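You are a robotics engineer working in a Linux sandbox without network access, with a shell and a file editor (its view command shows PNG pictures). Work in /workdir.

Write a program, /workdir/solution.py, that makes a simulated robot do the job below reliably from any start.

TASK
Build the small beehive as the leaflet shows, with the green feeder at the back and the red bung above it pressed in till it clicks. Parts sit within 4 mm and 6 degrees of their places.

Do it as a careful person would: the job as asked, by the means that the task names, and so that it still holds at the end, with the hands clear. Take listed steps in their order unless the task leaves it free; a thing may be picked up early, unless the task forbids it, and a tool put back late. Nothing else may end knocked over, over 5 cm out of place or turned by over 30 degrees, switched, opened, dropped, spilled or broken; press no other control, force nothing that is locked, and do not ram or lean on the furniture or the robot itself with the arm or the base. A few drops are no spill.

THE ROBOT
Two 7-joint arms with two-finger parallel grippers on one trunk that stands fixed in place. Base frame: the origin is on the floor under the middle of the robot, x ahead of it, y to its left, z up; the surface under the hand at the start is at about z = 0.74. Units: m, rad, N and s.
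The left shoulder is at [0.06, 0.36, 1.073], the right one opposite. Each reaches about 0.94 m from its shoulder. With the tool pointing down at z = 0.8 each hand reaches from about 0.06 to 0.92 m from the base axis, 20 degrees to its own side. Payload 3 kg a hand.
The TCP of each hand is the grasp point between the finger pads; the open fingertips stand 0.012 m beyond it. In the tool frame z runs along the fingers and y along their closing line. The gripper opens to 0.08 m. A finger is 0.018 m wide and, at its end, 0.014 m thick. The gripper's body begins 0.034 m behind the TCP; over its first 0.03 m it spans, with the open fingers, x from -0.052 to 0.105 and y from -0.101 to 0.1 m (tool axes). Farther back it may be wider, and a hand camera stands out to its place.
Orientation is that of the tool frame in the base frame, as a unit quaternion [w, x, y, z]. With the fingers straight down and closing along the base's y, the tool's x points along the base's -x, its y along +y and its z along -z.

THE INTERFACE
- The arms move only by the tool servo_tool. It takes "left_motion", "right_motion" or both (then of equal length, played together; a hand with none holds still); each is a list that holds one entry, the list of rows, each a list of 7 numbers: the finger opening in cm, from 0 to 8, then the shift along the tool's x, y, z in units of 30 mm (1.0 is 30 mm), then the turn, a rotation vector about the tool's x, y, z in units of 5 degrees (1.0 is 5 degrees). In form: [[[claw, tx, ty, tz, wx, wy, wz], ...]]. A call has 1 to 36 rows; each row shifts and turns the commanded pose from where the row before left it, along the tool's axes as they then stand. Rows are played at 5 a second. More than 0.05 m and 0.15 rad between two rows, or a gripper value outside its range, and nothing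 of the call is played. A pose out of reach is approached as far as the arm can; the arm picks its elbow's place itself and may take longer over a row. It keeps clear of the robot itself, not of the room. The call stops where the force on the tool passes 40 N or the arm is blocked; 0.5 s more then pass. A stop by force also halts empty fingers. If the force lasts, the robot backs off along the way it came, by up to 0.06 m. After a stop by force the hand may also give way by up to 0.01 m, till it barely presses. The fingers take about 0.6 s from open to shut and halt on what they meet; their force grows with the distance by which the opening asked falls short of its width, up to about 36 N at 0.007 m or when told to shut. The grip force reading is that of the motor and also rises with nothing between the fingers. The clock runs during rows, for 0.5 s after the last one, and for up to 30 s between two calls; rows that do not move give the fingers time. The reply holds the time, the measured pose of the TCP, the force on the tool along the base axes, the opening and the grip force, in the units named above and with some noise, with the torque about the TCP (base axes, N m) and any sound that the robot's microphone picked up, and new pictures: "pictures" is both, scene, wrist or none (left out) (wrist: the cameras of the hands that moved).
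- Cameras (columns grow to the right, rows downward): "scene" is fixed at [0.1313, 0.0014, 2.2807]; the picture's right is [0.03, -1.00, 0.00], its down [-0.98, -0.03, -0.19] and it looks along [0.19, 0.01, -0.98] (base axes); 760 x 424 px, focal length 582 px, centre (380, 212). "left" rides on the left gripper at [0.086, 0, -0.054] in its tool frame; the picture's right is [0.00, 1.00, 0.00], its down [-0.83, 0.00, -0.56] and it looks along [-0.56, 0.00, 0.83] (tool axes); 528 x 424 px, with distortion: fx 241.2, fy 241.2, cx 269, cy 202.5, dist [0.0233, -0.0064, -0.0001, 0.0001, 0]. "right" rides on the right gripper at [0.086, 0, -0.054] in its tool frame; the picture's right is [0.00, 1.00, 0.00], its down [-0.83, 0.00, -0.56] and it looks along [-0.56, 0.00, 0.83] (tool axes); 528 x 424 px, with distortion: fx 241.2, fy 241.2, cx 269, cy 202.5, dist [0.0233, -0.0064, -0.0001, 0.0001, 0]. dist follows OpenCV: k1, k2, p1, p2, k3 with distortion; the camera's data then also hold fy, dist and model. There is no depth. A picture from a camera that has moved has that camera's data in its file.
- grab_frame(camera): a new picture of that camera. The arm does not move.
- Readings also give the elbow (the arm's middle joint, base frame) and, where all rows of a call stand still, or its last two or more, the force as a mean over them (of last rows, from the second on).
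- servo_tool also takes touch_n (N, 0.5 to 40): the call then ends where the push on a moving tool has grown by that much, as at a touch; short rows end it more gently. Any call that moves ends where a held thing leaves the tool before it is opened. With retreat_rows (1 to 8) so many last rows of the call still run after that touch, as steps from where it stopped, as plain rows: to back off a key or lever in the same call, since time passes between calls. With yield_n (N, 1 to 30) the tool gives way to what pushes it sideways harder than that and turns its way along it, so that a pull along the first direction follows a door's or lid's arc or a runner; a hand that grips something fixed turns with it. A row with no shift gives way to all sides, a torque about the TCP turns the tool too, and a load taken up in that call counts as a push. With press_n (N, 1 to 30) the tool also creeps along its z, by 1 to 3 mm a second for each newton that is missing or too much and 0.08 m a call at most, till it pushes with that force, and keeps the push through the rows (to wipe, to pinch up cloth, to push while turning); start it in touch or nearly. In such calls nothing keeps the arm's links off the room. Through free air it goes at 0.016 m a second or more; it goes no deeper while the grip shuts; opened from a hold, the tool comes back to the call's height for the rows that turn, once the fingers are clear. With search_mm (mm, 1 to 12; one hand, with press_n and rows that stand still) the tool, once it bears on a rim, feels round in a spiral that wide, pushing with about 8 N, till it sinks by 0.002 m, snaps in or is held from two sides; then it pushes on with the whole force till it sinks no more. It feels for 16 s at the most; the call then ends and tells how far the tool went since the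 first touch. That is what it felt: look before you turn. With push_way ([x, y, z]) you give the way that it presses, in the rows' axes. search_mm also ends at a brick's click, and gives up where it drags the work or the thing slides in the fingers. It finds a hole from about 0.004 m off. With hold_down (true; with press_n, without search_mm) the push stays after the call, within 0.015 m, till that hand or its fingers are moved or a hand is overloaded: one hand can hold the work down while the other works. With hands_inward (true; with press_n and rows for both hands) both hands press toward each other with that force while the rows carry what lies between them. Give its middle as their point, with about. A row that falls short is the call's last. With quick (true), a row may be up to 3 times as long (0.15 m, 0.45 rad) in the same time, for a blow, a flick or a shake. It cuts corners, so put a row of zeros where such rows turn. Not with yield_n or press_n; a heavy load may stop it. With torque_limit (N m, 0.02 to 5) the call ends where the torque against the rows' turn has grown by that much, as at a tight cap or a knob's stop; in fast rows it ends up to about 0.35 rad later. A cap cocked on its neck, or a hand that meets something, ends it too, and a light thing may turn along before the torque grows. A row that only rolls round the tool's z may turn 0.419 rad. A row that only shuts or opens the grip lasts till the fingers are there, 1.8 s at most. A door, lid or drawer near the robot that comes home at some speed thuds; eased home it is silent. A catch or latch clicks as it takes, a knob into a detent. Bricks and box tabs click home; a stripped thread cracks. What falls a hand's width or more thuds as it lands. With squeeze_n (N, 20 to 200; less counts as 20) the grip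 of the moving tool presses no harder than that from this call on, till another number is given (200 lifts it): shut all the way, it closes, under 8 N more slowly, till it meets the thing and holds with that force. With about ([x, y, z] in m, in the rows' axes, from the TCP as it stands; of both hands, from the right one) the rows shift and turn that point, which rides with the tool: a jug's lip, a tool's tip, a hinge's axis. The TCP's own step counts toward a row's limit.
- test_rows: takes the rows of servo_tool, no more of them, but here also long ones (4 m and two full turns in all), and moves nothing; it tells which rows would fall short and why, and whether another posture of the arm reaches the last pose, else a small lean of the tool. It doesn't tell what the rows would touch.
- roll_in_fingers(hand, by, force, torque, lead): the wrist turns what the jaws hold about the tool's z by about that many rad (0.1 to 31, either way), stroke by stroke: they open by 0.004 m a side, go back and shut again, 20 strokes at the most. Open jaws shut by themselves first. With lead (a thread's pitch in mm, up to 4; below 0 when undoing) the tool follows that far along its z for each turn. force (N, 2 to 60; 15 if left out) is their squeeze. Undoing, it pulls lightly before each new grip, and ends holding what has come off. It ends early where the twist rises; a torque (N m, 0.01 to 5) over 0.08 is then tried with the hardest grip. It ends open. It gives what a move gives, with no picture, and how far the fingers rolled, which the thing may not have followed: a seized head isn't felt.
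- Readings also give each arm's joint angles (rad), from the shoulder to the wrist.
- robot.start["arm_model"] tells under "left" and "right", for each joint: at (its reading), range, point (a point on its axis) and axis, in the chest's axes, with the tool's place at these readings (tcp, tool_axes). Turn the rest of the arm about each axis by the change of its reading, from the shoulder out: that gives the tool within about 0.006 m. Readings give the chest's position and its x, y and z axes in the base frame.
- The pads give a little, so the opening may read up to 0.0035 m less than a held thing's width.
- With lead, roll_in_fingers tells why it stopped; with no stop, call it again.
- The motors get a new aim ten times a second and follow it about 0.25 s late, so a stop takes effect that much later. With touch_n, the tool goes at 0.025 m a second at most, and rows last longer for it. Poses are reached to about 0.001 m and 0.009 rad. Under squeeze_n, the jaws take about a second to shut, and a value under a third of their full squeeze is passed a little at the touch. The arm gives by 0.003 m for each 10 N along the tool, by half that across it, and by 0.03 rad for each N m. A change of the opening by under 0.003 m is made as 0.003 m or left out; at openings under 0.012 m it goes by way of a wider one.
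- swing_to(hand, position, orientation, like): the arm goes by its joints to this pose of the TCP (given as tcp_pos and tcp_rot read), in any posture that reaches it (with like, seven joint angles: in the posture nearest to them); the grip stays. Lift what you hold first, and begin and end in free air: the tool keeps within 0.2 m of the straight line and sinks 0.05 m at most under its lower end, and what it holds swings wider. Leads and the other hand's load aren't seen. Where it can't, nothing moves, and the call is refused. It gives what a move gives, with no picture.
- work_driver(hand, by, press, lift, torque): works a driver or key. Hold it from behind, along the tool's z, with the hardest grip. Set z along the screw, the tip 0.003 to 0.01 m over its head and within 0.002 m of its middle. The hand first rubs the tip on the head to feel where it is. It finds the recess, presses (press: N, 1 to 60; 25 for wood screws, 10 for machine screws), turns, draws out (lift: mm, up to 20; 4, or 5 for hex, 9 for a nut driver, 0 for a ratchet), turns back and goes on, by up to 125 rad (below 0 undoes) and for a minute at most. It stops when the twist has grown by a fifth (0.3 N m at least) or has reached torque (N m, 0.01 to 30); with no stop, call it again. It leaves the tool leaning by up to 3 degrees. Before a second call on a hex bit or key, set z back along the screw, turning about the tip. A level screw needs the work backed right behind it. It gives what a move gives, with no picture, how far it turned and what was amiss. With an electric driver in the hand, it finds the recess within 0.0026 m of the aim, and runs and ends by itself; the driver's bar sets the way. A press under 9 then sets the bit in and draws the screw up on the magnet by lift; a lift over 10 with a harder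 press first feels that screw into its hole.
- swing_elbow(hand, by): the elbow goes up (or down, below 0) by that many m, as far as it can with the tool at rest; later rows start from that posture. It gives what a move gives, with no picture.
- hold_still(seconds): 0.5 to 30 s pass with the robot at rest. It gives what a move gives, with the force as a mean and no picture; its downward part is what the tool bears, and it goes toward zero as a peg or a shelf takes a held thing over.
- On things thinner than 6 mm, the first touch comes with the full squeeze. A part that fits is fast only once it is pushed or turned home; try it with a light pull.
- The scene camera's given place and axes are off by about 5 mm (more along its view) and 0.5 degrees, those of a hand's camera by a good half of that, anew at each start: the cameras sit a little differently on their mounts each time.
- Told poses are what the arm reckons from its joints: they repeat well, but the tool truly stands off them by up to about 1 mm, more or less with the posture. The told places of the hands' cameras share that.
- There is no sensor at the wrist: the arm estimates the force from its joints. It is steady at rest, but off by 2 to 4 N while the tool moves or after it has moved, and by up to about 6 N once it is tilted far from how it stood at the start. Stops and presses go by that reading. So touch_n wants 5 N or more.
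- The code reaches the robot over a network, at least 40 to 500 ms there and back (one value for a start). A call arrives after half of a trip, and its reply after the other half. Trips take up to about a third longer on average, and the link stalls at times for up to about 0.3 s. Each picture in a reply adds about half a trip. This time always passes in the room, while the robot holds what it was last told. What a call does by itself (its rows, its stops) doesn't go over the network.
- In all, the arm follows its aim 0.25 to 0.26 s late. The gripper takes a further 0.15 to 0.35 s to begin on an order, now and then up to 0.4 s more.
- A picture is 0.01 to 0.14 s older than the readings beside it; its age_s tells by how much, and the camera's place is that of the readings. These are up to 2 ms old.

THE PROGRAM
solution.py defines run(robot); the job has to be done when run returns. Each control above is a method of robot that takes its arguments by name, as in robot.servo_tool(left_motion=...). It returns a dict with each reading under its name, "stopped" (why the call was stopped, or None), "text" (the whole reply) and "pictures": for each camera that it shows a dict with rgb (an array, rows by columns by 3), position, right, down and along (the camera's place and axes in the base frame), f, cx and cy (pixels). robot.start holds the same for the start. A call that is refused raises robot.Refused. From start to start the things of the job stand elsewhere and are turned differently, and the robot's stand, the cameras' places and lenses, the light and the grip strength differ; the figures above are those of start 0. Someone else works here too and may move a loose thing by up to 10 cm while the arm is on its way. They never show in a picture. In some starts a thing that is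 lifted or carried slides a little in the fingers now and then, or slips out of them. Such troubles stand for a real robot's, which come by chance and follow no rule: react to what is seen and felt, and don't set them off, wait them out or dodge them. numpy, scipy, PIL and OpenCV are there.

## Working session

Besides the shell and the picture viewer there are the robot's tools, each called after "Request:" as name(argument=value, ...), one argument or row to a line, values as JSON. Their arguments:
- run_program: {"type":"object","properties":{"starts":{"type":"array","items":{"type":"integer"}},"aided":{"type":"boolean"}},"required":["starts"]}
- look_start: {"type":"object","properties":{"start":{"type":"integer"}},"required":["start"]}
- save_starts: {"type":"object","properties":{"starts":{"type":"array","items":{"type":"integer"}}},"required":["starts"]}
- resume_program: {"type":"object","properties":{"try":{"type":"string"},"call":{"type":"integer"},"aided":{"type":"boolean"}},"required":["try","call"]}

Start 0 reads:
time: 0.0
left_tcp_pos: [0.428, 0.3987, 1.0203]
left_tcp_rot: [0.002, 0.002, 1.0, 0.001]
left_contact_force: [0.0, 0.0, 0.0]
left_ft_torque: [0.0, 0.0, 0.0]
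left_gripper_width: 0.08
left_gripper_force: 0.1
left_joint angles: [-0.119, -0.49, 0.014, 2.702, 0.007, 0.925, -0.113]
left_elbow: [-0.015, 0.3499, 1.391]
right_tcp_pos: [0.4052, -0.066, 1.0689]
right_tcp_rot: [0.0, 0.0, 1.0, 0.0]
right_contact_force: [0.0, 0.0, 0.0]
right_ft_torque: [0.0, 0.0, 0.0]
right_gripper_width: 0.08
right_gripper_force: 0.0
right_joint angles: [0.541, -0.281, 0.157, 2.379, 0.051, 1.04, 0.667]
right_elbow: [0.0448, -0.3539, 1.3989]
chest position: [-0.0, -0.0001, 1.0729]
chest axes: [[1.0, 0.0, 0.0], [0.0, 1.0, 0.0], [0.0, 0.0, 1.0]]
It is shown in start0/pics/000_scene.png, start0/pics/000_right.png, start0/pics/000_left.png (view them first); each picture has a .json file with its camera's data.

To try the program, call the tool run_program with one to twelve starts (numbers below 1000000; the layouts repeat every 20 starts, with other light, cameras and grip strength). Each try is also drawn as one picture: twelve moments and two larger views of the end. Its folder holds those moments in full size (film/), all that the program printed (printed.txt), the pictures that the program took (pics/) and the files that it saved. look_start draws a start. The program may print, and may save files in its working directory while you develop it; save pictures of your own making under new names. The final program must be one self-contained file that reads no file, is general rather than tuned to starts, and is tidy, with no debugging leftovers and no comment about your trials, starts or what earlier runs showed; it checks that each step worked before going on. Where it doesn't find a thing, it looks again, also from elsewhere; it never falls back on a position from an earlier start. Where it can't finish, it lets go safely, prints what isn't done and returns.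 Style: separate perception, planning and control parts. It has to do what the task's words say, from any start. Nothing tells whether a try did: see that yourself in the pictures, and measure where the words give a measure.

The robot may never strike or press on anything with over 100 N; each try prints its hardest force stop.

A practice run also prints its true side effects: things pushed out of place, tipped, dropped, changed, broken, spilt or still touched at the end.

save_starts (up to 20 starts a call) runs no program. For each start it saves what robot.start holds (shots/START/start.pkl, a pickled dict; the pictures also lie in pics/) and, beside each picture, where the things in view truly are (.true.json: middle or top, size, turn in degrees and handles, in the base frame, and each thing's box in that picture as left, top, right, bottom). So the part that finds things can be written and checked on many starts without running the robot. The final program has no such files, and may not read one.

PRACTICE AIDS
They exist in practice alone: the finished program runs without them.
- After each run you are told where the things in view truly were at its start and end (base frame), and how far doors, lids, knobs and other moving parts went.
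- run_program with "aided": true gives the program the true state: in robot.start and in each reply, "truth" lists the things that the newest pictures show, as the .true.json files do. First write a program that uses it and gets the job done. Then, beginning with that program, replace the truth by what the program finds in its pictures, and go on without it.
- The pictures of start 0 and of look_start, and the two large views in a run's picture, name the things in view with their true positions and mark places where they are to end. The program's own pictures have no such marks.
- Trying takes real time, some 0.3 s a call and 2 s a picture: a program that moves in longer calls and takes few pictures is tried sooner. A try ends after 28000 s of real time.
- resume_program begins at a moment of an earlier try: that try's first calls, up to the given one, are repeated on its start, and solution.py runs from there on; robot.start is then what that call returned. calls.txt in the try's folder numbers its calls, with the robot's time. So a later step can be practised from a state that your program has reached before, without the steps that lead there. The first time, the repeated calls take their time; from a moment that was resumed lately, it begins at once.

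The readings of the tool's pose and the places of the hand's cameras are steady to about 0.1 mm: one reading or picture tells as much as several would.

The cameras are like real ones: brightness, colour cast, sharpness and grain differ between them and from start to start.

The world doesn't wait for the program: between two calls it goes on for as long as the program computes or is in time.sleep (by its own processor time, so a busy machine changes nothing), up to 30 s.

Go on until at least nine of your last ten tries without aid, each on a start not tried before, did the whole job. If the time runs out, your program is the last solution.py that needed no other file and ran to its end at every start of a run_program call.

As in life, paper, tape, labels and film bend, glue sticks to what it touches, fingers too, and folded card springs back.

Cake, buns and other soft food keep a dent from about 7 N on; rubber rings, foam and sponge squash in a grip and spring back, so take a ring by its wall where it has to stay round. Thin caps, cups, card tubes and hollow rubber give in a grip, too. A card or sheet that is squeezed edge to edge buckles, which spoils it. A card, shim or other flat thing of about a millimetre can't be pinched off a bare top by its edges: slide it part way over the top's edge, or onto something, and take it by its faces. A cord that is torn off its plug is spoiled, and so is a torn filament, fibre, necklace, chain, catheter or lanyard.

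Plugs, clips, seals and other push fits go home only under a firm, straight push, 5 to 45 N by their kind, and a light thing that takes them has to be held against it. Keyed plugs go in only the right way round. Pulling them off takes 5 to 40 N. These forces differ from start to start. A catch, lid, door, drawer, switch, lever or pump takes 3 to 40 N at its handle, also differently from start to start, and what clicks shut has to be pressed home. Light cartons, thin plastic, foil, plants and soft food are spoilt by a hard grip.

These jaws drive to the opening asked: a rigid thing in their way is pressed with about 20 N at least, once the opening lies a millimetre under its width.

```bash
cd /workdir; ls -laR . | head -50; cat start0/pics/*.json; nproc; free -g; python3 -V
```

```text
.:
total 16
drwxr-xr-x  4 agent agent 4096 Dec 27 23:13 .
drwxr-xr-x 22 root  root  4096 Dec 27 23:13 ..
drwxr-xr-x  2 agent agent 4096 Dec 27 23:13 pics
drwxr-xr-x  3 agent agent 4096 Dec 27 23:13 start0

./pics:
total 8
drwxr-xr-x 2 agent agent 4096 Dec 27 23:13 .
drwxr-xr-x 4 agent agent 4096 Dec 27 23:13 ..

./start0:
total 12
drwxr-xr-x 3 agent agent 4096 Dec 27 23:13 .
drwxr-xr-x 4 agent agent 4096 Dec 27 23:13 ..
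drwxr-xr-x 2 agent agent 4096 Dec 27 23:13 pics

./start0/pics:
total 1128
drwxr-xr-x 2 agent agent   4096 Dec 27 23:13 .
drwxr-xr-x 3 agent agent   4096 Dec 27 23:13 ..
-rw-r--r-- 1 agent agent    274 Jan  1  1970 000_left.json
-rw-r--r-- 1 agent agent 326236 Jan  1  1970 000_left.png
-rw-r--r-- 1 agent agent    275 Jan  1  1970 000_right.json
-rw-r--r-- 1 agent agent 330368 Jan  1  1970 000_right.png
-rw-r--r-- 1 agent agent    196 Jan  1  1970 000_scene.json
-rw-r--r-- 1 agent agent 473672 Jan  1  1970 000_scene.png
{"position": [0.3416, 0.399, 1.0748], "right": [0.0024, 1.0, 0.0014], "down": [0.8254, -0.0028, 0.5647], "along": [0.5647, -0.0003, -0.8254], "f": 241.2, "cx": 269.0, "cy": 202.5, "fy": 241.2, "dist": [0.0233, -0.0064, -0.0001, 0.0001, 0], "model": "radial", "age_s": 0.034}{"position": [0.3184, -0.066, 1.1225], "right": [-0.0014, 1.0, -0.001], "down": [0.8276, 0.0018, 0.5614], "along": [0.5614, -0.0001, -0.8276], "f": 241.2, "cx": 269.0, "cy": 202.5, "fy": 241.2, "dist": [0.0233, -0.0064, -0.0001, 0.0001, 0], "model": "radial", "age_s": 0.052}{"position": [0.1313, 0.0014, 2.2807], "right": [0.0288, -0.9996, 0.0], "down": [-0.981, -0.0283, -0.192], "along": [0.1919, 0.0055, -0.9814], "f": 582.5, "cx": 380.0, "cy": 212.0, "age_s": 0.067}2
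               total        used        free      shared  buff/cache   available
Mem:               3           0           3           0           0           3
Swap:              0           0           0
Python 3.13.15
```

View /workdir/start0/pics/000_scene.png

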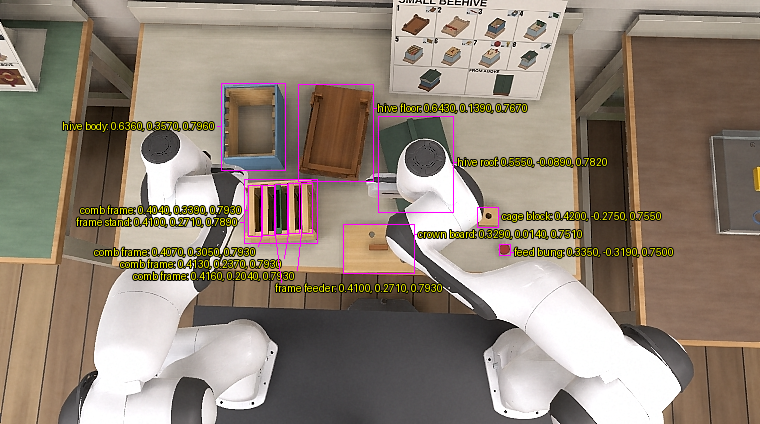

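View /workdir/start0/pics/000_right.png

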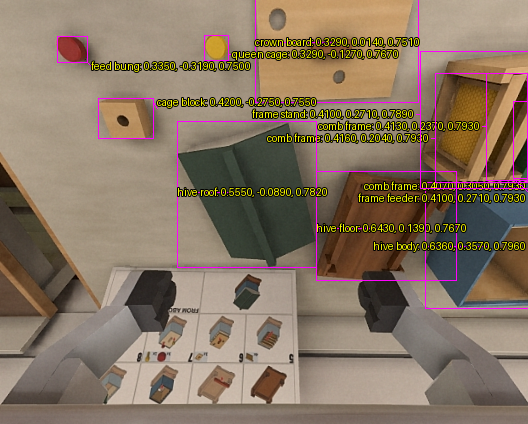

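View /workdir/start0/pics/000_left.png

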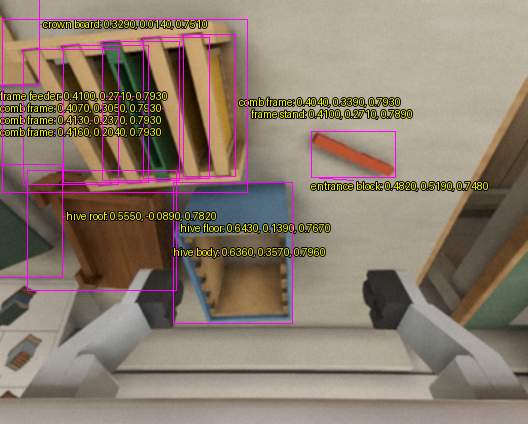

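Request:
save_starts(
  starts=[0,1,2,3,4,5,6,7,8,9,10,11,12,13,14,15,16,17,18,19],
)

```text
shots/0: start.pkl, pics/000_scene.true.json, pics/000_right.true.json, pics/000_left.true.json
shots/1: start.pkl, pics/000_scene.true.json, pics/000_right.true.json, pics/000_left.true.json
shots/2: start.pkl, pics/000_scene.true.json, pics/000_right.true.json, pics/000_left.true.json
shots/3: start.pkl, pics/000_scene.true.json, pics/000_right.true.json, pics/000_left.true.json
shots/4: start.pkl, pics/000_scene.true.json, pics/000_right.true.json, pics/000_left.true.json
shots/5: start.pkl, pics/000_scene.true.json, pics/000_right.true.json, pics/000_left.true.json
shots/6: start.pkl, pics/000_scene.true.json, pics/000_right.true.json, pics/000_left.true.json
shots/7: start.pkl, pics/000_scene.true.json, pics/000_right.true.json, pics/000_left.true.json
shots/8: start.pkl, pics/000_scene.true.json, pics/000_right.true.json, pics/000_left.true.json
shots/9: start.pkl, pics/000_scene.true.json, pics/000_right.true.json, pics/000_left.true.json
shots/10: start.pkl, pics/000_scene.true.json, pics/000_right.true.json, pics/000_left.true.json
shots/11: start.pkl, pics/000_scene.true.json, pics/000_right.true.json, pics/000_left.true.json
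shots/12: start.pkl, pics/000_scene.true.json, pics/000_right.true.json, pics/000_left.true.json
shots/13: start.pkl, pics/000_scene.true.json, pics/000_right.true.json, pics/000_left.true.json
shots/14: start.pkl, pics/000_scene.true.json, pics/000_right.true.json, pics/000_left.true.json
shots/15: start.pkl, pics/000_scene.true.json, pics/000_right.true.json, pics/000_left.true.json
shots/16: start.pkl, pics/000_scene.true.json, pics/000_right.true.json, pics/000_left.true.json
shots/17: start.pkl, pics/000_scene.true.json, pics/000_right.true.json, pics/000_left.true.json
shots/18: start.pkl, pics/000_scene.true.json, pics/000_right.true.json, pics/000_left.true.json
shots/19: start.pkl, pics/000_scene.true.json, pics/000_right.true.json, pics/000_left.true.json
```

```bash
cd /workdir; ls -R shots/0; for c in scene left right; do cat shots/0/pics/000_$c.true.json; echo; done; python3 -c "
import pickle
d=pickle.load(open('shots/0/start.pkl','rb'))
for k,v in d.items():
    if k!='pictures': print(k,':',v)
for k,v in d['pictures'].items(): print(k,{a:(b if a!='rgb' else b.shape) for a,b in v.items()})
"
```

```text
shots/0:
pics
start.pkl

shots/0/pics:
000_left.json
000_left.png
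000_left.true.json
000_right.json
000_right.png
000_right.true.json
000_scene.json
000_scene.png
000_scene.true.json
{"time_s": 0.0, "things": [{"name": "hive floor", "centre": [0.643, 0.139, 0.767], "size": [0.16, 0.255, 0.055], "yaw": 83.0, "tilt": 0, "foot_top_z": [0.74, 0.795], "box": [298, 84, 373, 181]}, {"name": "entrance block", "centre": [0.482, 0.519, 0.748], "size": [0.129, 0.014, 0.016], "yaw": -113.0, "tilt": 0, "foot_top_z": [0.74, 0.755]}, {"name": "hive body", "centre": [0.636, 0.357, 0.796], "size": [0.143, 0.202, 0.113], "yaw": -86.0, "tilt": 0, "foot_top_z": [0.74, 0.853], "box": [221, 83, 285, 170]}, {"name": "comb frame", "centre": [0.404, 0.339, 0.793], "size": [0.129, 0.015, 0.086], "yaw": 5.0, "tilt": 0, "foot_top_z": [0.75, 0.836], "box": [248, 185, 261, 236]}, {"name": "comb frame", "centre": [0.407, 0.305, 0.793], "size": [0.129, 0.015, 0.086], "yaw": 5.0, "tilt": 0, "foot_top_z": [0.75, 0.836], "box": [262, 185, 274, 235]}, {"name": "comb frame", "centre": [0.413, 0.237, 0.793], "size": [0.129, 0.015, 0.086], "yaw": 5.0, "tilt": 0, "foot_top_z": [0.75, 0.836], "box": [288, 183, 299, 233]}, {"name": "comb frame", "centre": [0.416, 0.204, 0.793], "size": [0.129, 0.015, 0.086], "yaw": 5.0, "tilt": 0, "foot_top_z": [0.75, 0.836], "box": [301, 183, 312, 233]}, {"name": "frame feeder", "centre": [0.41, 0.271, 0.793], "size": [0.129, 0.015, 0.086], "yaw": 5.0, "tilt": 0, "foot_top_z": [0.75, 0.836], "box": [275, 184, 287, 234]}, {"name": "crown board", "centre": [0.329, 0.014, 0.751], "size": [0.129, 0.188, 0.023], "yaw": -178.0, "tilt": 0, "foot_top_z": [0.74, 0.763], "box": [343, 224, 414, 273]}, {"name": "queen cage", "centre": [0.329, -0.127, 0.767], "size": [0.024, 0.024, 0.055], "yaw": 173.0, "tilt": 0, "foot_top_z": [0.74, 0.795]}, {"name": "hive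 roof", "centre": [0.555, -0.089, 0.782], "size": [0.174, 0.232, 0.083], "yaw": -74.0, "tilt": 0, "foot_top_z": [0.74, 0.823], "box": [378, 116, 453, 212]}, {"name": "feed bung", "centre": [0.335, -0.319, 0.75], "size": [0.028, 0.028, 0.02], "yaw": -135.0, "tilt": 0, "foot_top_z": [0.74, 0.76], "box": [499, 244, 510, 255]}, {"name": "frame stand", "centre": [0.41, 0.271, 0.789], "size": [0.143, 0.174, 0.098], "yaw": 5.0, "tilt": 0, "foot_top_z": [0.74, 0.838], "box": [244, 179, 317, 243]}, {"name": "cage block", "centre": [0.42, -0.275, 0.755], "size": [0.05, 0.05, 0.03], "yaw": -90.0, "tilt": 0, "foot_top_z": [0.74, 0.77], "box": [477, 207, 498, 227]}]}
{"time_s": 0.0, "things": [{"name": "hive floor", "centre": [0.643, 0.139, 0.767], "size": [0.16, 0.255, 0.055], "yaw": 83.0, "tilt": 0, "foot_top_z": [0.74, 0.795], "box": [27, 170, 176, 290]}, {"name": "entrance block", "centre": [0.482, 0.519, 0.748], "size": [0.129, 0.014, 0.016], "yaw": -113.0, "tilt": 0, "foot_top_z": [0.74, 0.755], "box": [311, 131, 395, 177]}, {"name": "hive body", "centre": [0.636, 0.357, 0.796], "size": [0.143, 0.202, 0.113], "yaw": -86.0, "tilt": 0, "foot_top_z": [0.74, 0.853], "box": [173, 182, 292, 323]}, {"name": "comb frame", "centre": [0.404, 0.339, 0.793], "size": [0.129, 0.015, 0.086], "yaw": 5.0, "tilt": 0, "foot_top_z": [0.75, 0.836], "box": [183, 34, 235, 176]}, {"name": "comb frame", "centre": [0.407, 0.305, 0.793], "size": [0.129, 0.015, 0.086], "yaw": 5.0, "tilt": 0, "foot_top_z": [0.75, 0.836], "box": [143, 37, 209, 178]}, {"name": "comb frame", "centre": [0.413, 0.237, 0.793], "size": [0.129, 0.015, 0.086], "yaw": 5.0, "tilt": 0, "foot_top_z": [0.75, 0.836], "box": [63, 45, 148, 182]}, {"name": "comb frame", "centre": [0.416, 0.204, 0.793], "size": [0.129, 0.015, 0.086], "yaw":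 5.0, "tilt": 0, "foot_top_z": [0.75, 0.836], "box": [23, 49, 118, 184]}, {"name": "frame feeder", "centre": [0.41, 0.271, 0.793], "size": [0.129, 0.015, 0.086], "yaw": 5.0, "tilt": 0, "foot_top_z": [0.75, 0.836], "box": [102, 41, 179, 180]}, {"name": "crown board", "centre": [0.329, 0.014, 0.751], "size": [0.129, 0.188, 0.023], "yaw": -178.0, "tilt": 0, "foot_top_z": [0.74, 0.763], "box": [-9, -10, 39, 85]}, {"name": "queen cage", "centre": [0.329, -0.127, 0.767], "size": [0.024, 0.024, 0.055], "yaw": 173.0, "tilt": 0, "foot_top_z": [0.74, 0.795]}, {"name": "hive roof", "centre": [0.555, -0.089, 0.782], "size": [0.174, 0.232, 0.083], "yaw": -74.0, "tilt": 0, "foot_top_z": [0.74, 0.823], "box": [-9, 164, 62, 277]}, {"name": "feed bung", "centre": [0.335, -0.319, 0.75], "size": [0.028, 0.028, 0.02], "yaw": -135.0, "tilt": 0, "foot_top_z": [0.74, 0.76]}, {"name": "frame stand", "centre": [0.41, 0.271, 0.789], "size": [0.143, 0.174, 0.098], "yaw": 5.0, "tilt": 0, "foot_top_z": [0.74, 0.838], "box": [2, 19, 247, 192]}, {"name": "cage block", "centre": [0.42, -0.275, 0.755], "size": [0.05, 0.05, 0.03], "yaw": -90.0, "tilt": 0, "foot_top_z": [0.74, 0.77]}]}
{"time_s": 0.0, "things": [{"name": "hive floor", "centre": [0.643, 0.139, 0.767], "size": [0.16, 0.255, 0.055], "yaw": 83.0, "tilt": 0, "foot_top_z": [0.74, 0.795], "box": [316, 171, 456, 280]}, {"name": "entrance block", "centre": [0.482, 0.519, 0.748], "size": [0.129, 0.014, 0.016], "yaw": -113.0, "tilt": 0, "foot_top_z": [0.74, 0.755]}, {"name": "hive body", "centre": [0.636, 0.357, 0.796], "size": [0.143, 0.202, 0.113], "yaw": -86.0, "tilt": 0, "foot_top_z": [0.74, 0.853], "box": [425, 182, 547, 308]}, {"name": "comb frame", "centre": [0.404, 0.339, 0.793], "size": [0.129, 0.015, 0.086], "yaw": 5.0, "tilt": 0, "foot_top_z":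 [0.75, 0.836]}, {"name": "comb frame", "centre": [0.407, 0.305, 0.793], "size": [0.129, 0.015, 0.086], "yaw": 5.0, "tilt": 0, "foot_top_z": [0.75, 0.836], "box": [542, 154, 547, 170]}, {"name": "comb frame", "centre": [0.413, 0.237, 0.793], "size": [0.129, 0.015, 0.086], "yaw": 5.0, "tilt": 0, "foot_top_z": [0.75, 0.836], "box": [486, 73, 547, 180]}, {"name": "comb frame", "centre": [0.416, 0.204, 0.793], "size": [0.129, 0.015, 0.086], "yaw": 5.0, "tilt": 0, "foot_top_z": [0.75, 0.836], "box": [435, 73, 527, 182]}, {"name": "frame feeder", "centre": [0.41, 0.271, 0.793], "size": [0.129, 0.015, 0.086], "yaw": 5.0, "tilt": 0, "foot_top_z": [0.75, 0.836], "box": [513, 101, 547, 178]}, {"name": "crown board", "centre": [0.329, 0.014, 0.751], "size": [0.129, 0.188, 0.023], "yaw": -178.0, "tilt": 0, "foot_top_z": [0.74, 0.763], "box": [255, -21, 418, 102]}, {"name": "queen cage", "centre": [0.329, -0.127, 0.767], "size": [0.024, 0.024, 0.055], "yaw": 173.0, "tilt": 0, "foot_top_z": [0.74, 0.795], "box": [204, 35, 228, 60]}, {"name": "hive roof", "centre": [0.555, -0.089, 0.782], "size": [0.174, 0.232, 0.083], "yaw": -74.0, "tilt": 0, "foot_top_z": [0.74, 0.823], "box": [177, 121, 316, 267]}, {"name": "feed bung", "centre": [0.335, -0.319, 0.75], "size": [0.028, 0.028, 0.02], "yaw": -135.0, "tilt": 0, "foot_top_z": [0.74, 0.76], "box": [57, 36, 87, 62]}, {"name": "frame stand", "centre": [0.41, 0.271, 0.789], "size": [0.143, 0.174, 0.098], "yaw": 5.0, "tilt": 0, "foot_top_z": [0.74, 0.838], "box": [420, 51, 547, 188]}, {"name": "cage block", "centre": [0.42, -0.275, 0.755], "size": [0.05, 0.05, 0.03], "yaw": -90.0, "tilt": 0, "foot_top_z": [0.74, 0.77], "box": [98, 98, 153, 138]}]}
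stopped : None
text : time: 0.0
left_tcp_pos: [0.428, 0.3987, 1.0203]
left_tcp_rot: [0.002, 0.002, 1.0, 0.001]
left_contact_force: [0.0, 0.0, 0.0]
left_ft_torque: [0.0, 0.0, 0.0]
left_gripper_width: 0.08
left_gripper_force: 0.1
left_joint angles: [-0.119, -0.49, 0.014, 2.702, 0.007, 0.925, -0.113]
left_elbow: [-0.015, 0.3499, 1.391]
right_tcp_pos: [0.4052, -0.066, 1.0689]
right_tcp_rot: [0.0, 0.0, 1.0, 0.0]
right_contact_force: [0.0, 0.0, 0.0]
right_ft_torque: [0.0, 0.0, 0.0]
right_gripper_width: 0.08
right_gripper_force: 0.0
right_joint angles: [0.541, -0.281, 0.157, 2.379, 0.051, 1.04, 0.667]
right_elbow: [0.0448, -0.3539, 1.3989]
chest position: [-0.0, -0.0001, 1.0729]
chest axes: [[1.0, 0.0, 0.0], [0.0, 1.0, 0.0], [0.0, 0.0, 1.0]]
time : 0.0
left_tcp_pos : [0.428, 0.3987, 1.0203]
left_tcp_rot : [0.002, 0.002, 1.0, 0.001]
left_contact_force : [0.0, 0.0, 0.0]
left_ft_torque : [0.0, 0.0, 0.0]
left_gripper_width : 0.08
left_gripper_force : 0.1
left_joint angles : [-0.119, -0.49, 0.014, 2.702, 0.007, 0.925, -0.113]
left_elbow : [-0.015, 0.3499, 1.391]
right_tcp_pos : [0.4052, -0.066, 1.0689]
right_tcp_rot : [0.0, 0.0, 1.0, 0.0]
right_contact_force : [0.0, 0.0, 0.0]
right_ft_torque : [0.0, 0.0, 0.0]
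right_gripper_width : 0.08
right_gripper_force : 0.0
right_joint angles : [0.541, -0.281, 0.157, 2.379, 0.051, 1.04, 0.667]
right_elbow : [0.0448, -0.3539, 1.3989]
chest position : [-0.0, -0.0001, 1.0729]
chest axes : [[1.0, 0.0, 0.0], [0.0, 1.0, 0.0], [0.0, 0.0, 1.0]]
arm_model : {'left': {'at': [-0.11781, -0.48974, 0.01396, 2.70212, 0.00646, 0.92537, -0.1131], 'range': [[-2.86234, 2.86234], [-1.72788, 1.72788], [-2.86234, 2.86234], [0.10472, 3.03687], [-2.86234, 2.86234], [-0.57596, 3.12414], [-3.64774, 2.07694]], 'point': [[0.06, 0.36, 0.0], [0.06, 0.36, 0.0], [-0.0876, 0.3425, 0.2789], [-0.0152, 0.3499, 0.3177], [0.3397, 0.3886, 0.1539], [0.3397, 0.3886, 0.1539], [0.4276, 0.3984, 0.0472]], 'axis': [[0.0, 0.0, -1.0], [-0.1175, 0.9931, 0.0], [0.4671, 0.0553, -0.8825], [-0.1053, 0.9944, 0.0065], [-0.7962, -0.0883, 0.5986], [-0.1092, 0.994, 0.0014], [-0.0034, -0.0017, 1.0]], 'slides': [False, False, False, False, False, False, False], 'tcp': [0.4279, 0.3986, -0.0528], 'tool_axes': [[-1.0, 0.0037, -0.0034], [0.0037, 1.0, 0.0018], [0.0034, 0.0017, -1.0]]}, 'right': {'at': [0.54053, -0.281, 0.15691, 2.37958, 0.05027, 1.04091, 0.66602], 'range': [[-2.86234, 2.86234], [-1.72788, 1.72788], [-2.86234, 2.86234], [0.10472, 3.03687], [-2.86234, 2.86234], [-0.57596, 3.12414], [-3.64774, 2.07694]], 'point': [[0.06, -0.36, 0.0], [0.06, -0.36, 0.0], [-0.0151, -0.4051, 0.3036], [0.0454, -0.3537, 0.3262], [0.3361, -0.1201, 0.203], [0.3361, -0.1201, 0.203], [0.4052, -0.0658, 0.0959]], 'axis': [[0.0, 0.0, 1.0], [-0.5145, 0.8575, 0.0], [-0.2378, -0.1427, 0.9608], [-0.6369, 0.7697, -0.0433], [0.6783, 0.5328, -0.5059], [-0.6177, 0.7864, 0.0], [-0.0004, -0.0003, -1.0]], 'slides': [False, False, False, False, False, False, False], 'tcp': [0.4052, -0.0658, -0.0041], 'tool_axes': [[-1.0, 0.0002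, 0.0004], [0.0002, 1.0, -0.0003], [-0.0004, -0.0003, -1.0]]}}
scene {'position': array([1.3130e-01, 1.4000e-03, 2.2807e+00]), 'right': array([ 0.0288, -0.9996,  0.    ]), 'down': array([-0.981 , -0.0283, -0.192 ]), 'along': array([ 0.1919,  0.0055, -0.9814]), 'f': 582.5, 'cx': 380.0, 'cy': 212.0, 'age_s': 0.067, 'rgb': (424, 760, 3)}
right {'position': array([ 0.3184, -0.066 ,  1.1225]), 'right': array([-0.0014,  1.    , -0.001 ]), 'down': array([0.8276, 0.0018, 0.5614]), 'along': array([ 5.614e-01, -1.000e-04, -8.276e-01]), 'f': 241.2, 'cx': 269.0, 'cy': 202.5, 'fy': 241.2, 'dist': array([ 0.0233, -0.0064, -0.0001,  0.0001,  0.    ]), 'model': 'radial', 'age_s': 0.052, 'rgb': (424, 528, 3)}
left {'position': array([0.3416, 0.399 , 1.0748]), 'right': array([0.0024, 1.    , 0.0014]), 'down': array([ 0.8254, -0.0028,  0.5647]), 'along': array([ 5.647e-01, -3.000e-04, -8.254e-01]), 'f': 241.2, 'cx': 269.0, 'cy': 202.5, 'fy': 241.2, 'dist': array([ 0.0233, -0.0064, -0.0001,  0.0001,  0.    ]), 'model': 'radial', 'age_s': 0.034, 'rgb': (424, 528, 3)}
```

```bash
cd /workdir; mkdir -p v; cat > /tmp/m.py <<'E'
import pickle,cv2,numpy as np,json
ims=[pickle.load(open(f'shots/{i}/start.pkl','rb'))['pictures']['scene']['rgb'] for i in range(20)]
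for k in range(4):
    sub=[cv2.resize(im[0:320,60:700],None,fx=1.25,fy=1.25,interpolation=cv2.INTER_CUBIC) for im in ims[k*6:k*6+6]]
    while len(sub)<6: sub.append(sub[0]*0)
    g=np.vstack([np.hstack(sub[i:i+2]) for i in (0,2,4)])
    cv2.imwrite(f'v/sc{k}.png',g[...,::-1])
for i in range(20):
    t=json.load(open(f'shots/{i}/pics/000_scene.true.json'))['things']
    print('---',i)
    for x in t: print('  ',x['name'],x['centre'],x['size'],x['yaw'],x['foot_top_z'][0], [k for k in x if k not in('name','centre','size','yaw','tilt','foot_top_z','box')] or '')
E
python3 /tmp/m.py > /tmp/o.txt; head -100 /tmp/o.txt
```

```text
--- 0
   hive floor [0.643, 0.139, 0.767] [0.16, 0.255, 0.055] 83.0 0.74 
   entrance block [0.482, 0.519, 0.748] [0.129, 0.014, 0.016] -113.0 0.74 
   hive body [0.636, 0.357, 0.796] [0.143, 0.202, 0.113] -86.0 0.74 
   comb frame [0.404, 0.339, 0.793] [0.129, 0.015, 0.086] 5.0 0.75 
   comb frame [0.407, 0.305, 0.793] [0.129, 0.015, 0.086] 5.0 0.75 
   comb frame [0.413, 0.237, 0.793] [0.129, 0.015, 0.086] 5.0 0.75 
   comb frame [0.416, 0.204, 0.793] [0.129, 0.015, 0.086] 5.0 0.75 
   frame feeder [0.41, 0.271, 0.793] [0.129, 0.015, 0.086] 5.0 0.75 
   crown board [0.329, 0.014, 0.751] [0.129, 0.188, 0.023] -178.0 0.74 
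   queen cage [0.329, -0.127, 0.767] [0.024, 0.024, 0.055] 173.0 0.74 
   hive roof [0.555, -0.089, 0.782] [0.174, 0.232, 0.083] -74.0 0.74 
   feed bung [0.335, -0.319, 0.75] [0.028, 0.028, 0.02] -135.0 0.74 
   frame stand [0.41, 0.271, 0.789] [0.143, 0.174, 0.098] 5.0 0.74 
   cage block [0.42, -0.275, 0.755] [0.05, 0.05, 0.03] -90.0 0.74 
--- 1
   hive floor [0.703, 0.128, 0.767] [0.16, 0.255, 0.055] 90.0 0.74 
   entrance block [0.563, 0.558, 0.748] [0.129, 0.014, 0.016] 143.0 0.74 
   hive body [0.717, 0.342, 0.796] [0.143, 0.202, 0.113] -81.0 0.74 
   comb frame [0.436, 0.415, 0.793] [0.129, 0.015, 0.086] -10.0 0.75 
   comb frame [0.43, 0.382, 0.793] [0.129, 0.015, 0.086] -10.0 0.75 
   comb frame [0.419, 0.315, 0.793] [0.129, 0.015, 0.086] -10.0 0.75 
   comb frame [0.413, 0.281, 0.793] [0.129, 0.015, 0.086] -10.0 0.75 
   frame feeder [0.424, 0.348, 0.793] [0.129, 0.015, 0.086] -10.0 0.75 
   crown board [0.418, -0.109, 0.751] [0.129, 0.188, 0.023] -10.0 0.74 
   queen cage [0.546, -0.382, 0.767] [0.024, 0.024, 0.055] 124.0 0.74 
   hive roof [0.644, -0.09, 0.782] [0.174, 0.232, 0.083] 81.0 0.74 
   feed bung [0.387, -0.307, 0.75] [0.028, 0.028, 0.02] 168.0 0.74 
   frame stand [0.424, 0.348, 0.789] [0.143, 0.174, 0.098] -10.0 0.74 
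   leaflet [0.905, -0.231, 0.873] [0.42, 0.193, 0.265] -93.0 0.74 
   cage block [0.47, -0.275, 0.755] [0.05, 0.05, 0.03] -90.0 0.74 
--- 2
   hive floor [0.602, 0.15, 0.767] [0.16, 0.255, 0.055] -92.0 0.74 
   entrance block [0.661, 0.477, 0.748] [0.129, 0.014, 0.016] -97.0 0.74 
   hive body [0.881, 0.271, 0.796] [0.143, 0.202, 0.113] -101.0 0.74 
   comb frame [0.496, 0.416, 0.793] [0.129, 0.015, 0.086] 0.0 0.75 
   comb frame [0.496, 0.382, 0.793] [0.129, 0.015, 0.086] 0.0 0.75 
   comb frame [0.496, 0.314, 0.793] [0.129, 0.015, 0.086] 0.0 0.75 
   comb frame [0.496, 0.28, 0.793] [0.129, 0.015, 0.086] 0.0 0.75 
   frame feeder [0.496, 0.348, 0.793] [0.129, 0.015, 0.086] 0.0 0.75 
   crown board [0.451, -0.054, 0.751] [0.129, 0.188, 0.023] -3.0 0.74 
   queen cage [0.686, -0.292, 0.767] [0.024, 0.024, 0.055] 160.0 0.74 
   hive roof [0.673, -0.07, 0.782] [0.174, 0.232, 0.083] -1.0 0.74 
   feed bung [0.441, -0.196, 0.75] [0.028, 0.028, 0.02] 116.0 0.74 
   frame stand [0.496, 0.348, 0.789] [0.143, 0.174, 0.098] 0.0 0.74 
   cage block [0.52, -0.225, 0.755] [0.05, 0.05, 0.03] -90.0 0.74 
--- 3
   hive floor [0.53, 0.045, 0.767] [0.16, 0.255, 0.055] -91.0 0.74 
   entrance block [0.533, 0.448, 0.748] [0.129, 0.014, 0.016] -167.0 0.74 
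   hive body [0.649, 0.293, 0.796] [0.143, 0.202, 0.113] -93.0 0.74 
   comb frame [0.413, 0.354, 0.793] [0.129, 0.015, 0.086] -13.0 0.75 
   comb frame [0.405, 0.321, 0.793] [0.129, 0.015, 0.086] -13.0 0.75 
   comb frame [0.391, 0.254, 0.793] [0.129, 0.015, 0.086] -13.0 0.75 
   comb frame [0.383, 0.221, 0.793] [0.129, 0.015, 0.086] -13.0 0.75 
   frame feeder [0.398, 0.287, 0.793] [0.129, 0.015, 0.086] -13.0 0.75 
   crown board [0.368, -0.178, 0.751] [0.129, 0.188, 0.023] 6.0 0.74 
   queen cage [0.319, -0.351, 0.767] [0.024, 0.024, 0.055] 80.0 0.74 
   hive roof [0.598, -0.191, 0.782] [0.174, 0.232, 0.083] 166.0 0.74 
   feed bung [0.304, -0.403, 0.75] [0.028, 0.028, 0.02] 14.0 0.74 
   frame stand [0.398, 0.287, 0.789] [0.143, 0.174, 0.098] -13.0 0.74 
   leaflet [0.856, -0.287, 0.873] [0.42, 0.193, 0.265] -87.0 0.74 
   cage block [0.42, -0.325, 0.755] [0.05, 0.05, 0.03] -90.0 0.74 
--- 4
   hive floor [0.437, 0.038, 0.767] [0.16, 0.255, 0.055] -88.0 0.74 
   entrance block [0.388, 0.414, 0.748] [0.129, 0.014, 0.016] 14.0 0.74 
   hive body [0.712, 0.213, 0.796] [0.143, 0.202, 0.113] -121.0 0.74 
   comb frame [0.38, 0.324, 0.793] [0.129, 0.015, 0.086] -20.0 0.75 
   comb frame [0.368, 0.292, 0.793] [0.129, 0.015, 0.086] -20.0 0.75 
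   comb frame [0.345, 0.228, 0.793] [0.129, 0.015, 0.086] -20.0 0.75 
   comb frame [0.334, 0.196, 0.793] [0.129, 0.015, 0.086] -20.0 0.75 
   frame feeder [0.357, 0.26, 0.793] [0.129, 0.015, 0.086] -20.0 0.75 
   crown board [0.322, -0.165, 0.751] [0.129, 0.188, 0.023] 0.0 0.74 
   queen cage [0.293, -0.35, 0.767] [0.024, 0.024, 0.055] 104.0 0.74 
   hive roof [0.532, -0.222, 0.782] [0.174, 0.232, 0.083] 20.0 0.74 
   feed bung [0.313, -0.401, 0.75] [0.028, 0.028, 0.02] 158.0 0.74 
   frame stand [0.357, 0.26, 0.789] [0.143, 0.174, 0.098] -20.0 0.74 
   leaflet [0.804, -0.164, 0.873] [0.42, 0.193, 0.265] -91.0 0.74 
   cage block [0.37, -0.325, 0.755] [0.05, 0.05, 0.03] -90.0 0.74 
--- 5
   hive floor [0.6, 0.148, 0.767] [0.16, 0.255, 0.055] -82.0 0.74 
   entrance block [0.55, 0.617, 0.748] [0.129, 0.014, 0.016] 102.0 0.74 
   hive body [0.775, 0.364, 0.796] [0.143, 0.202, 0.113] 106.0 0.74 
   comb frame [0.478, 0.423, 0.793] [0.129, 0.015, 0.086] -6.0 0.75 
   comb frame [0.475, 0.389, 0.793] [0.129, 0.015, 0.086] -6.0 0.75 
   comb frame [0.468, 0.321, 0.793] [0.129, 0.015, 0.086] -6.0 0.75 
   comb frame [0.464, 0.287, 0.793] [0.129, 0.015, 0.086] -6.0 0.75 
   frame feeder [0.471, 0.355, 0.793] [0.129, 0.015, 0.086] -6.0 0.75 
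   crown board [0.507, -0.066, 0.751] [0.129, 0.188, 0.023] 5.0 0.74 
   queen cage [0.563, -0.306, 0.767] [0.024, 0.024, 0.055] 146.0 0.74 
   hive roof [0.695, -0.099, 0.782] [0.174, 0.232, 0.083] 2.0 0.74 
   feed bung [0.397, -0.216, 0.75] [0.028, 0.028, 0.02] -94.0 0.74 
   frame stand [0.471, 0.355, 0.789] [0.143, 0.174, 0.098] -6.0 0.74 
   cage block [0.52, -0.225, 0.755] [0.05, 0.05, 0.03] -90.0 0.74 
--- 6
   hive floor [0.539, 0.033, 0.767] [0.16, 0.255, 0.055] -92.0 0.74 
   entrance block [0.659, 0.435, 0.748] [0.129, 0.014, 0.016] 154.0 0.74 
   hive body [0.804, 0.201, 0.796] [0.143, 0.202, 0.113] 24.0 0.74 
   comb frame [0.511, 0.378, 0.793] [0.129, 0.015, 0.086] -2.0 0.75 
   comb frame [0.51, 0.344, 0.793] [0.129, 0.015, 0.086] -2.0 0.75 
   comb frame [0.508, 0.276, 0.793] [0.129, 0.015, 0.086] -2.0 0.75 
```

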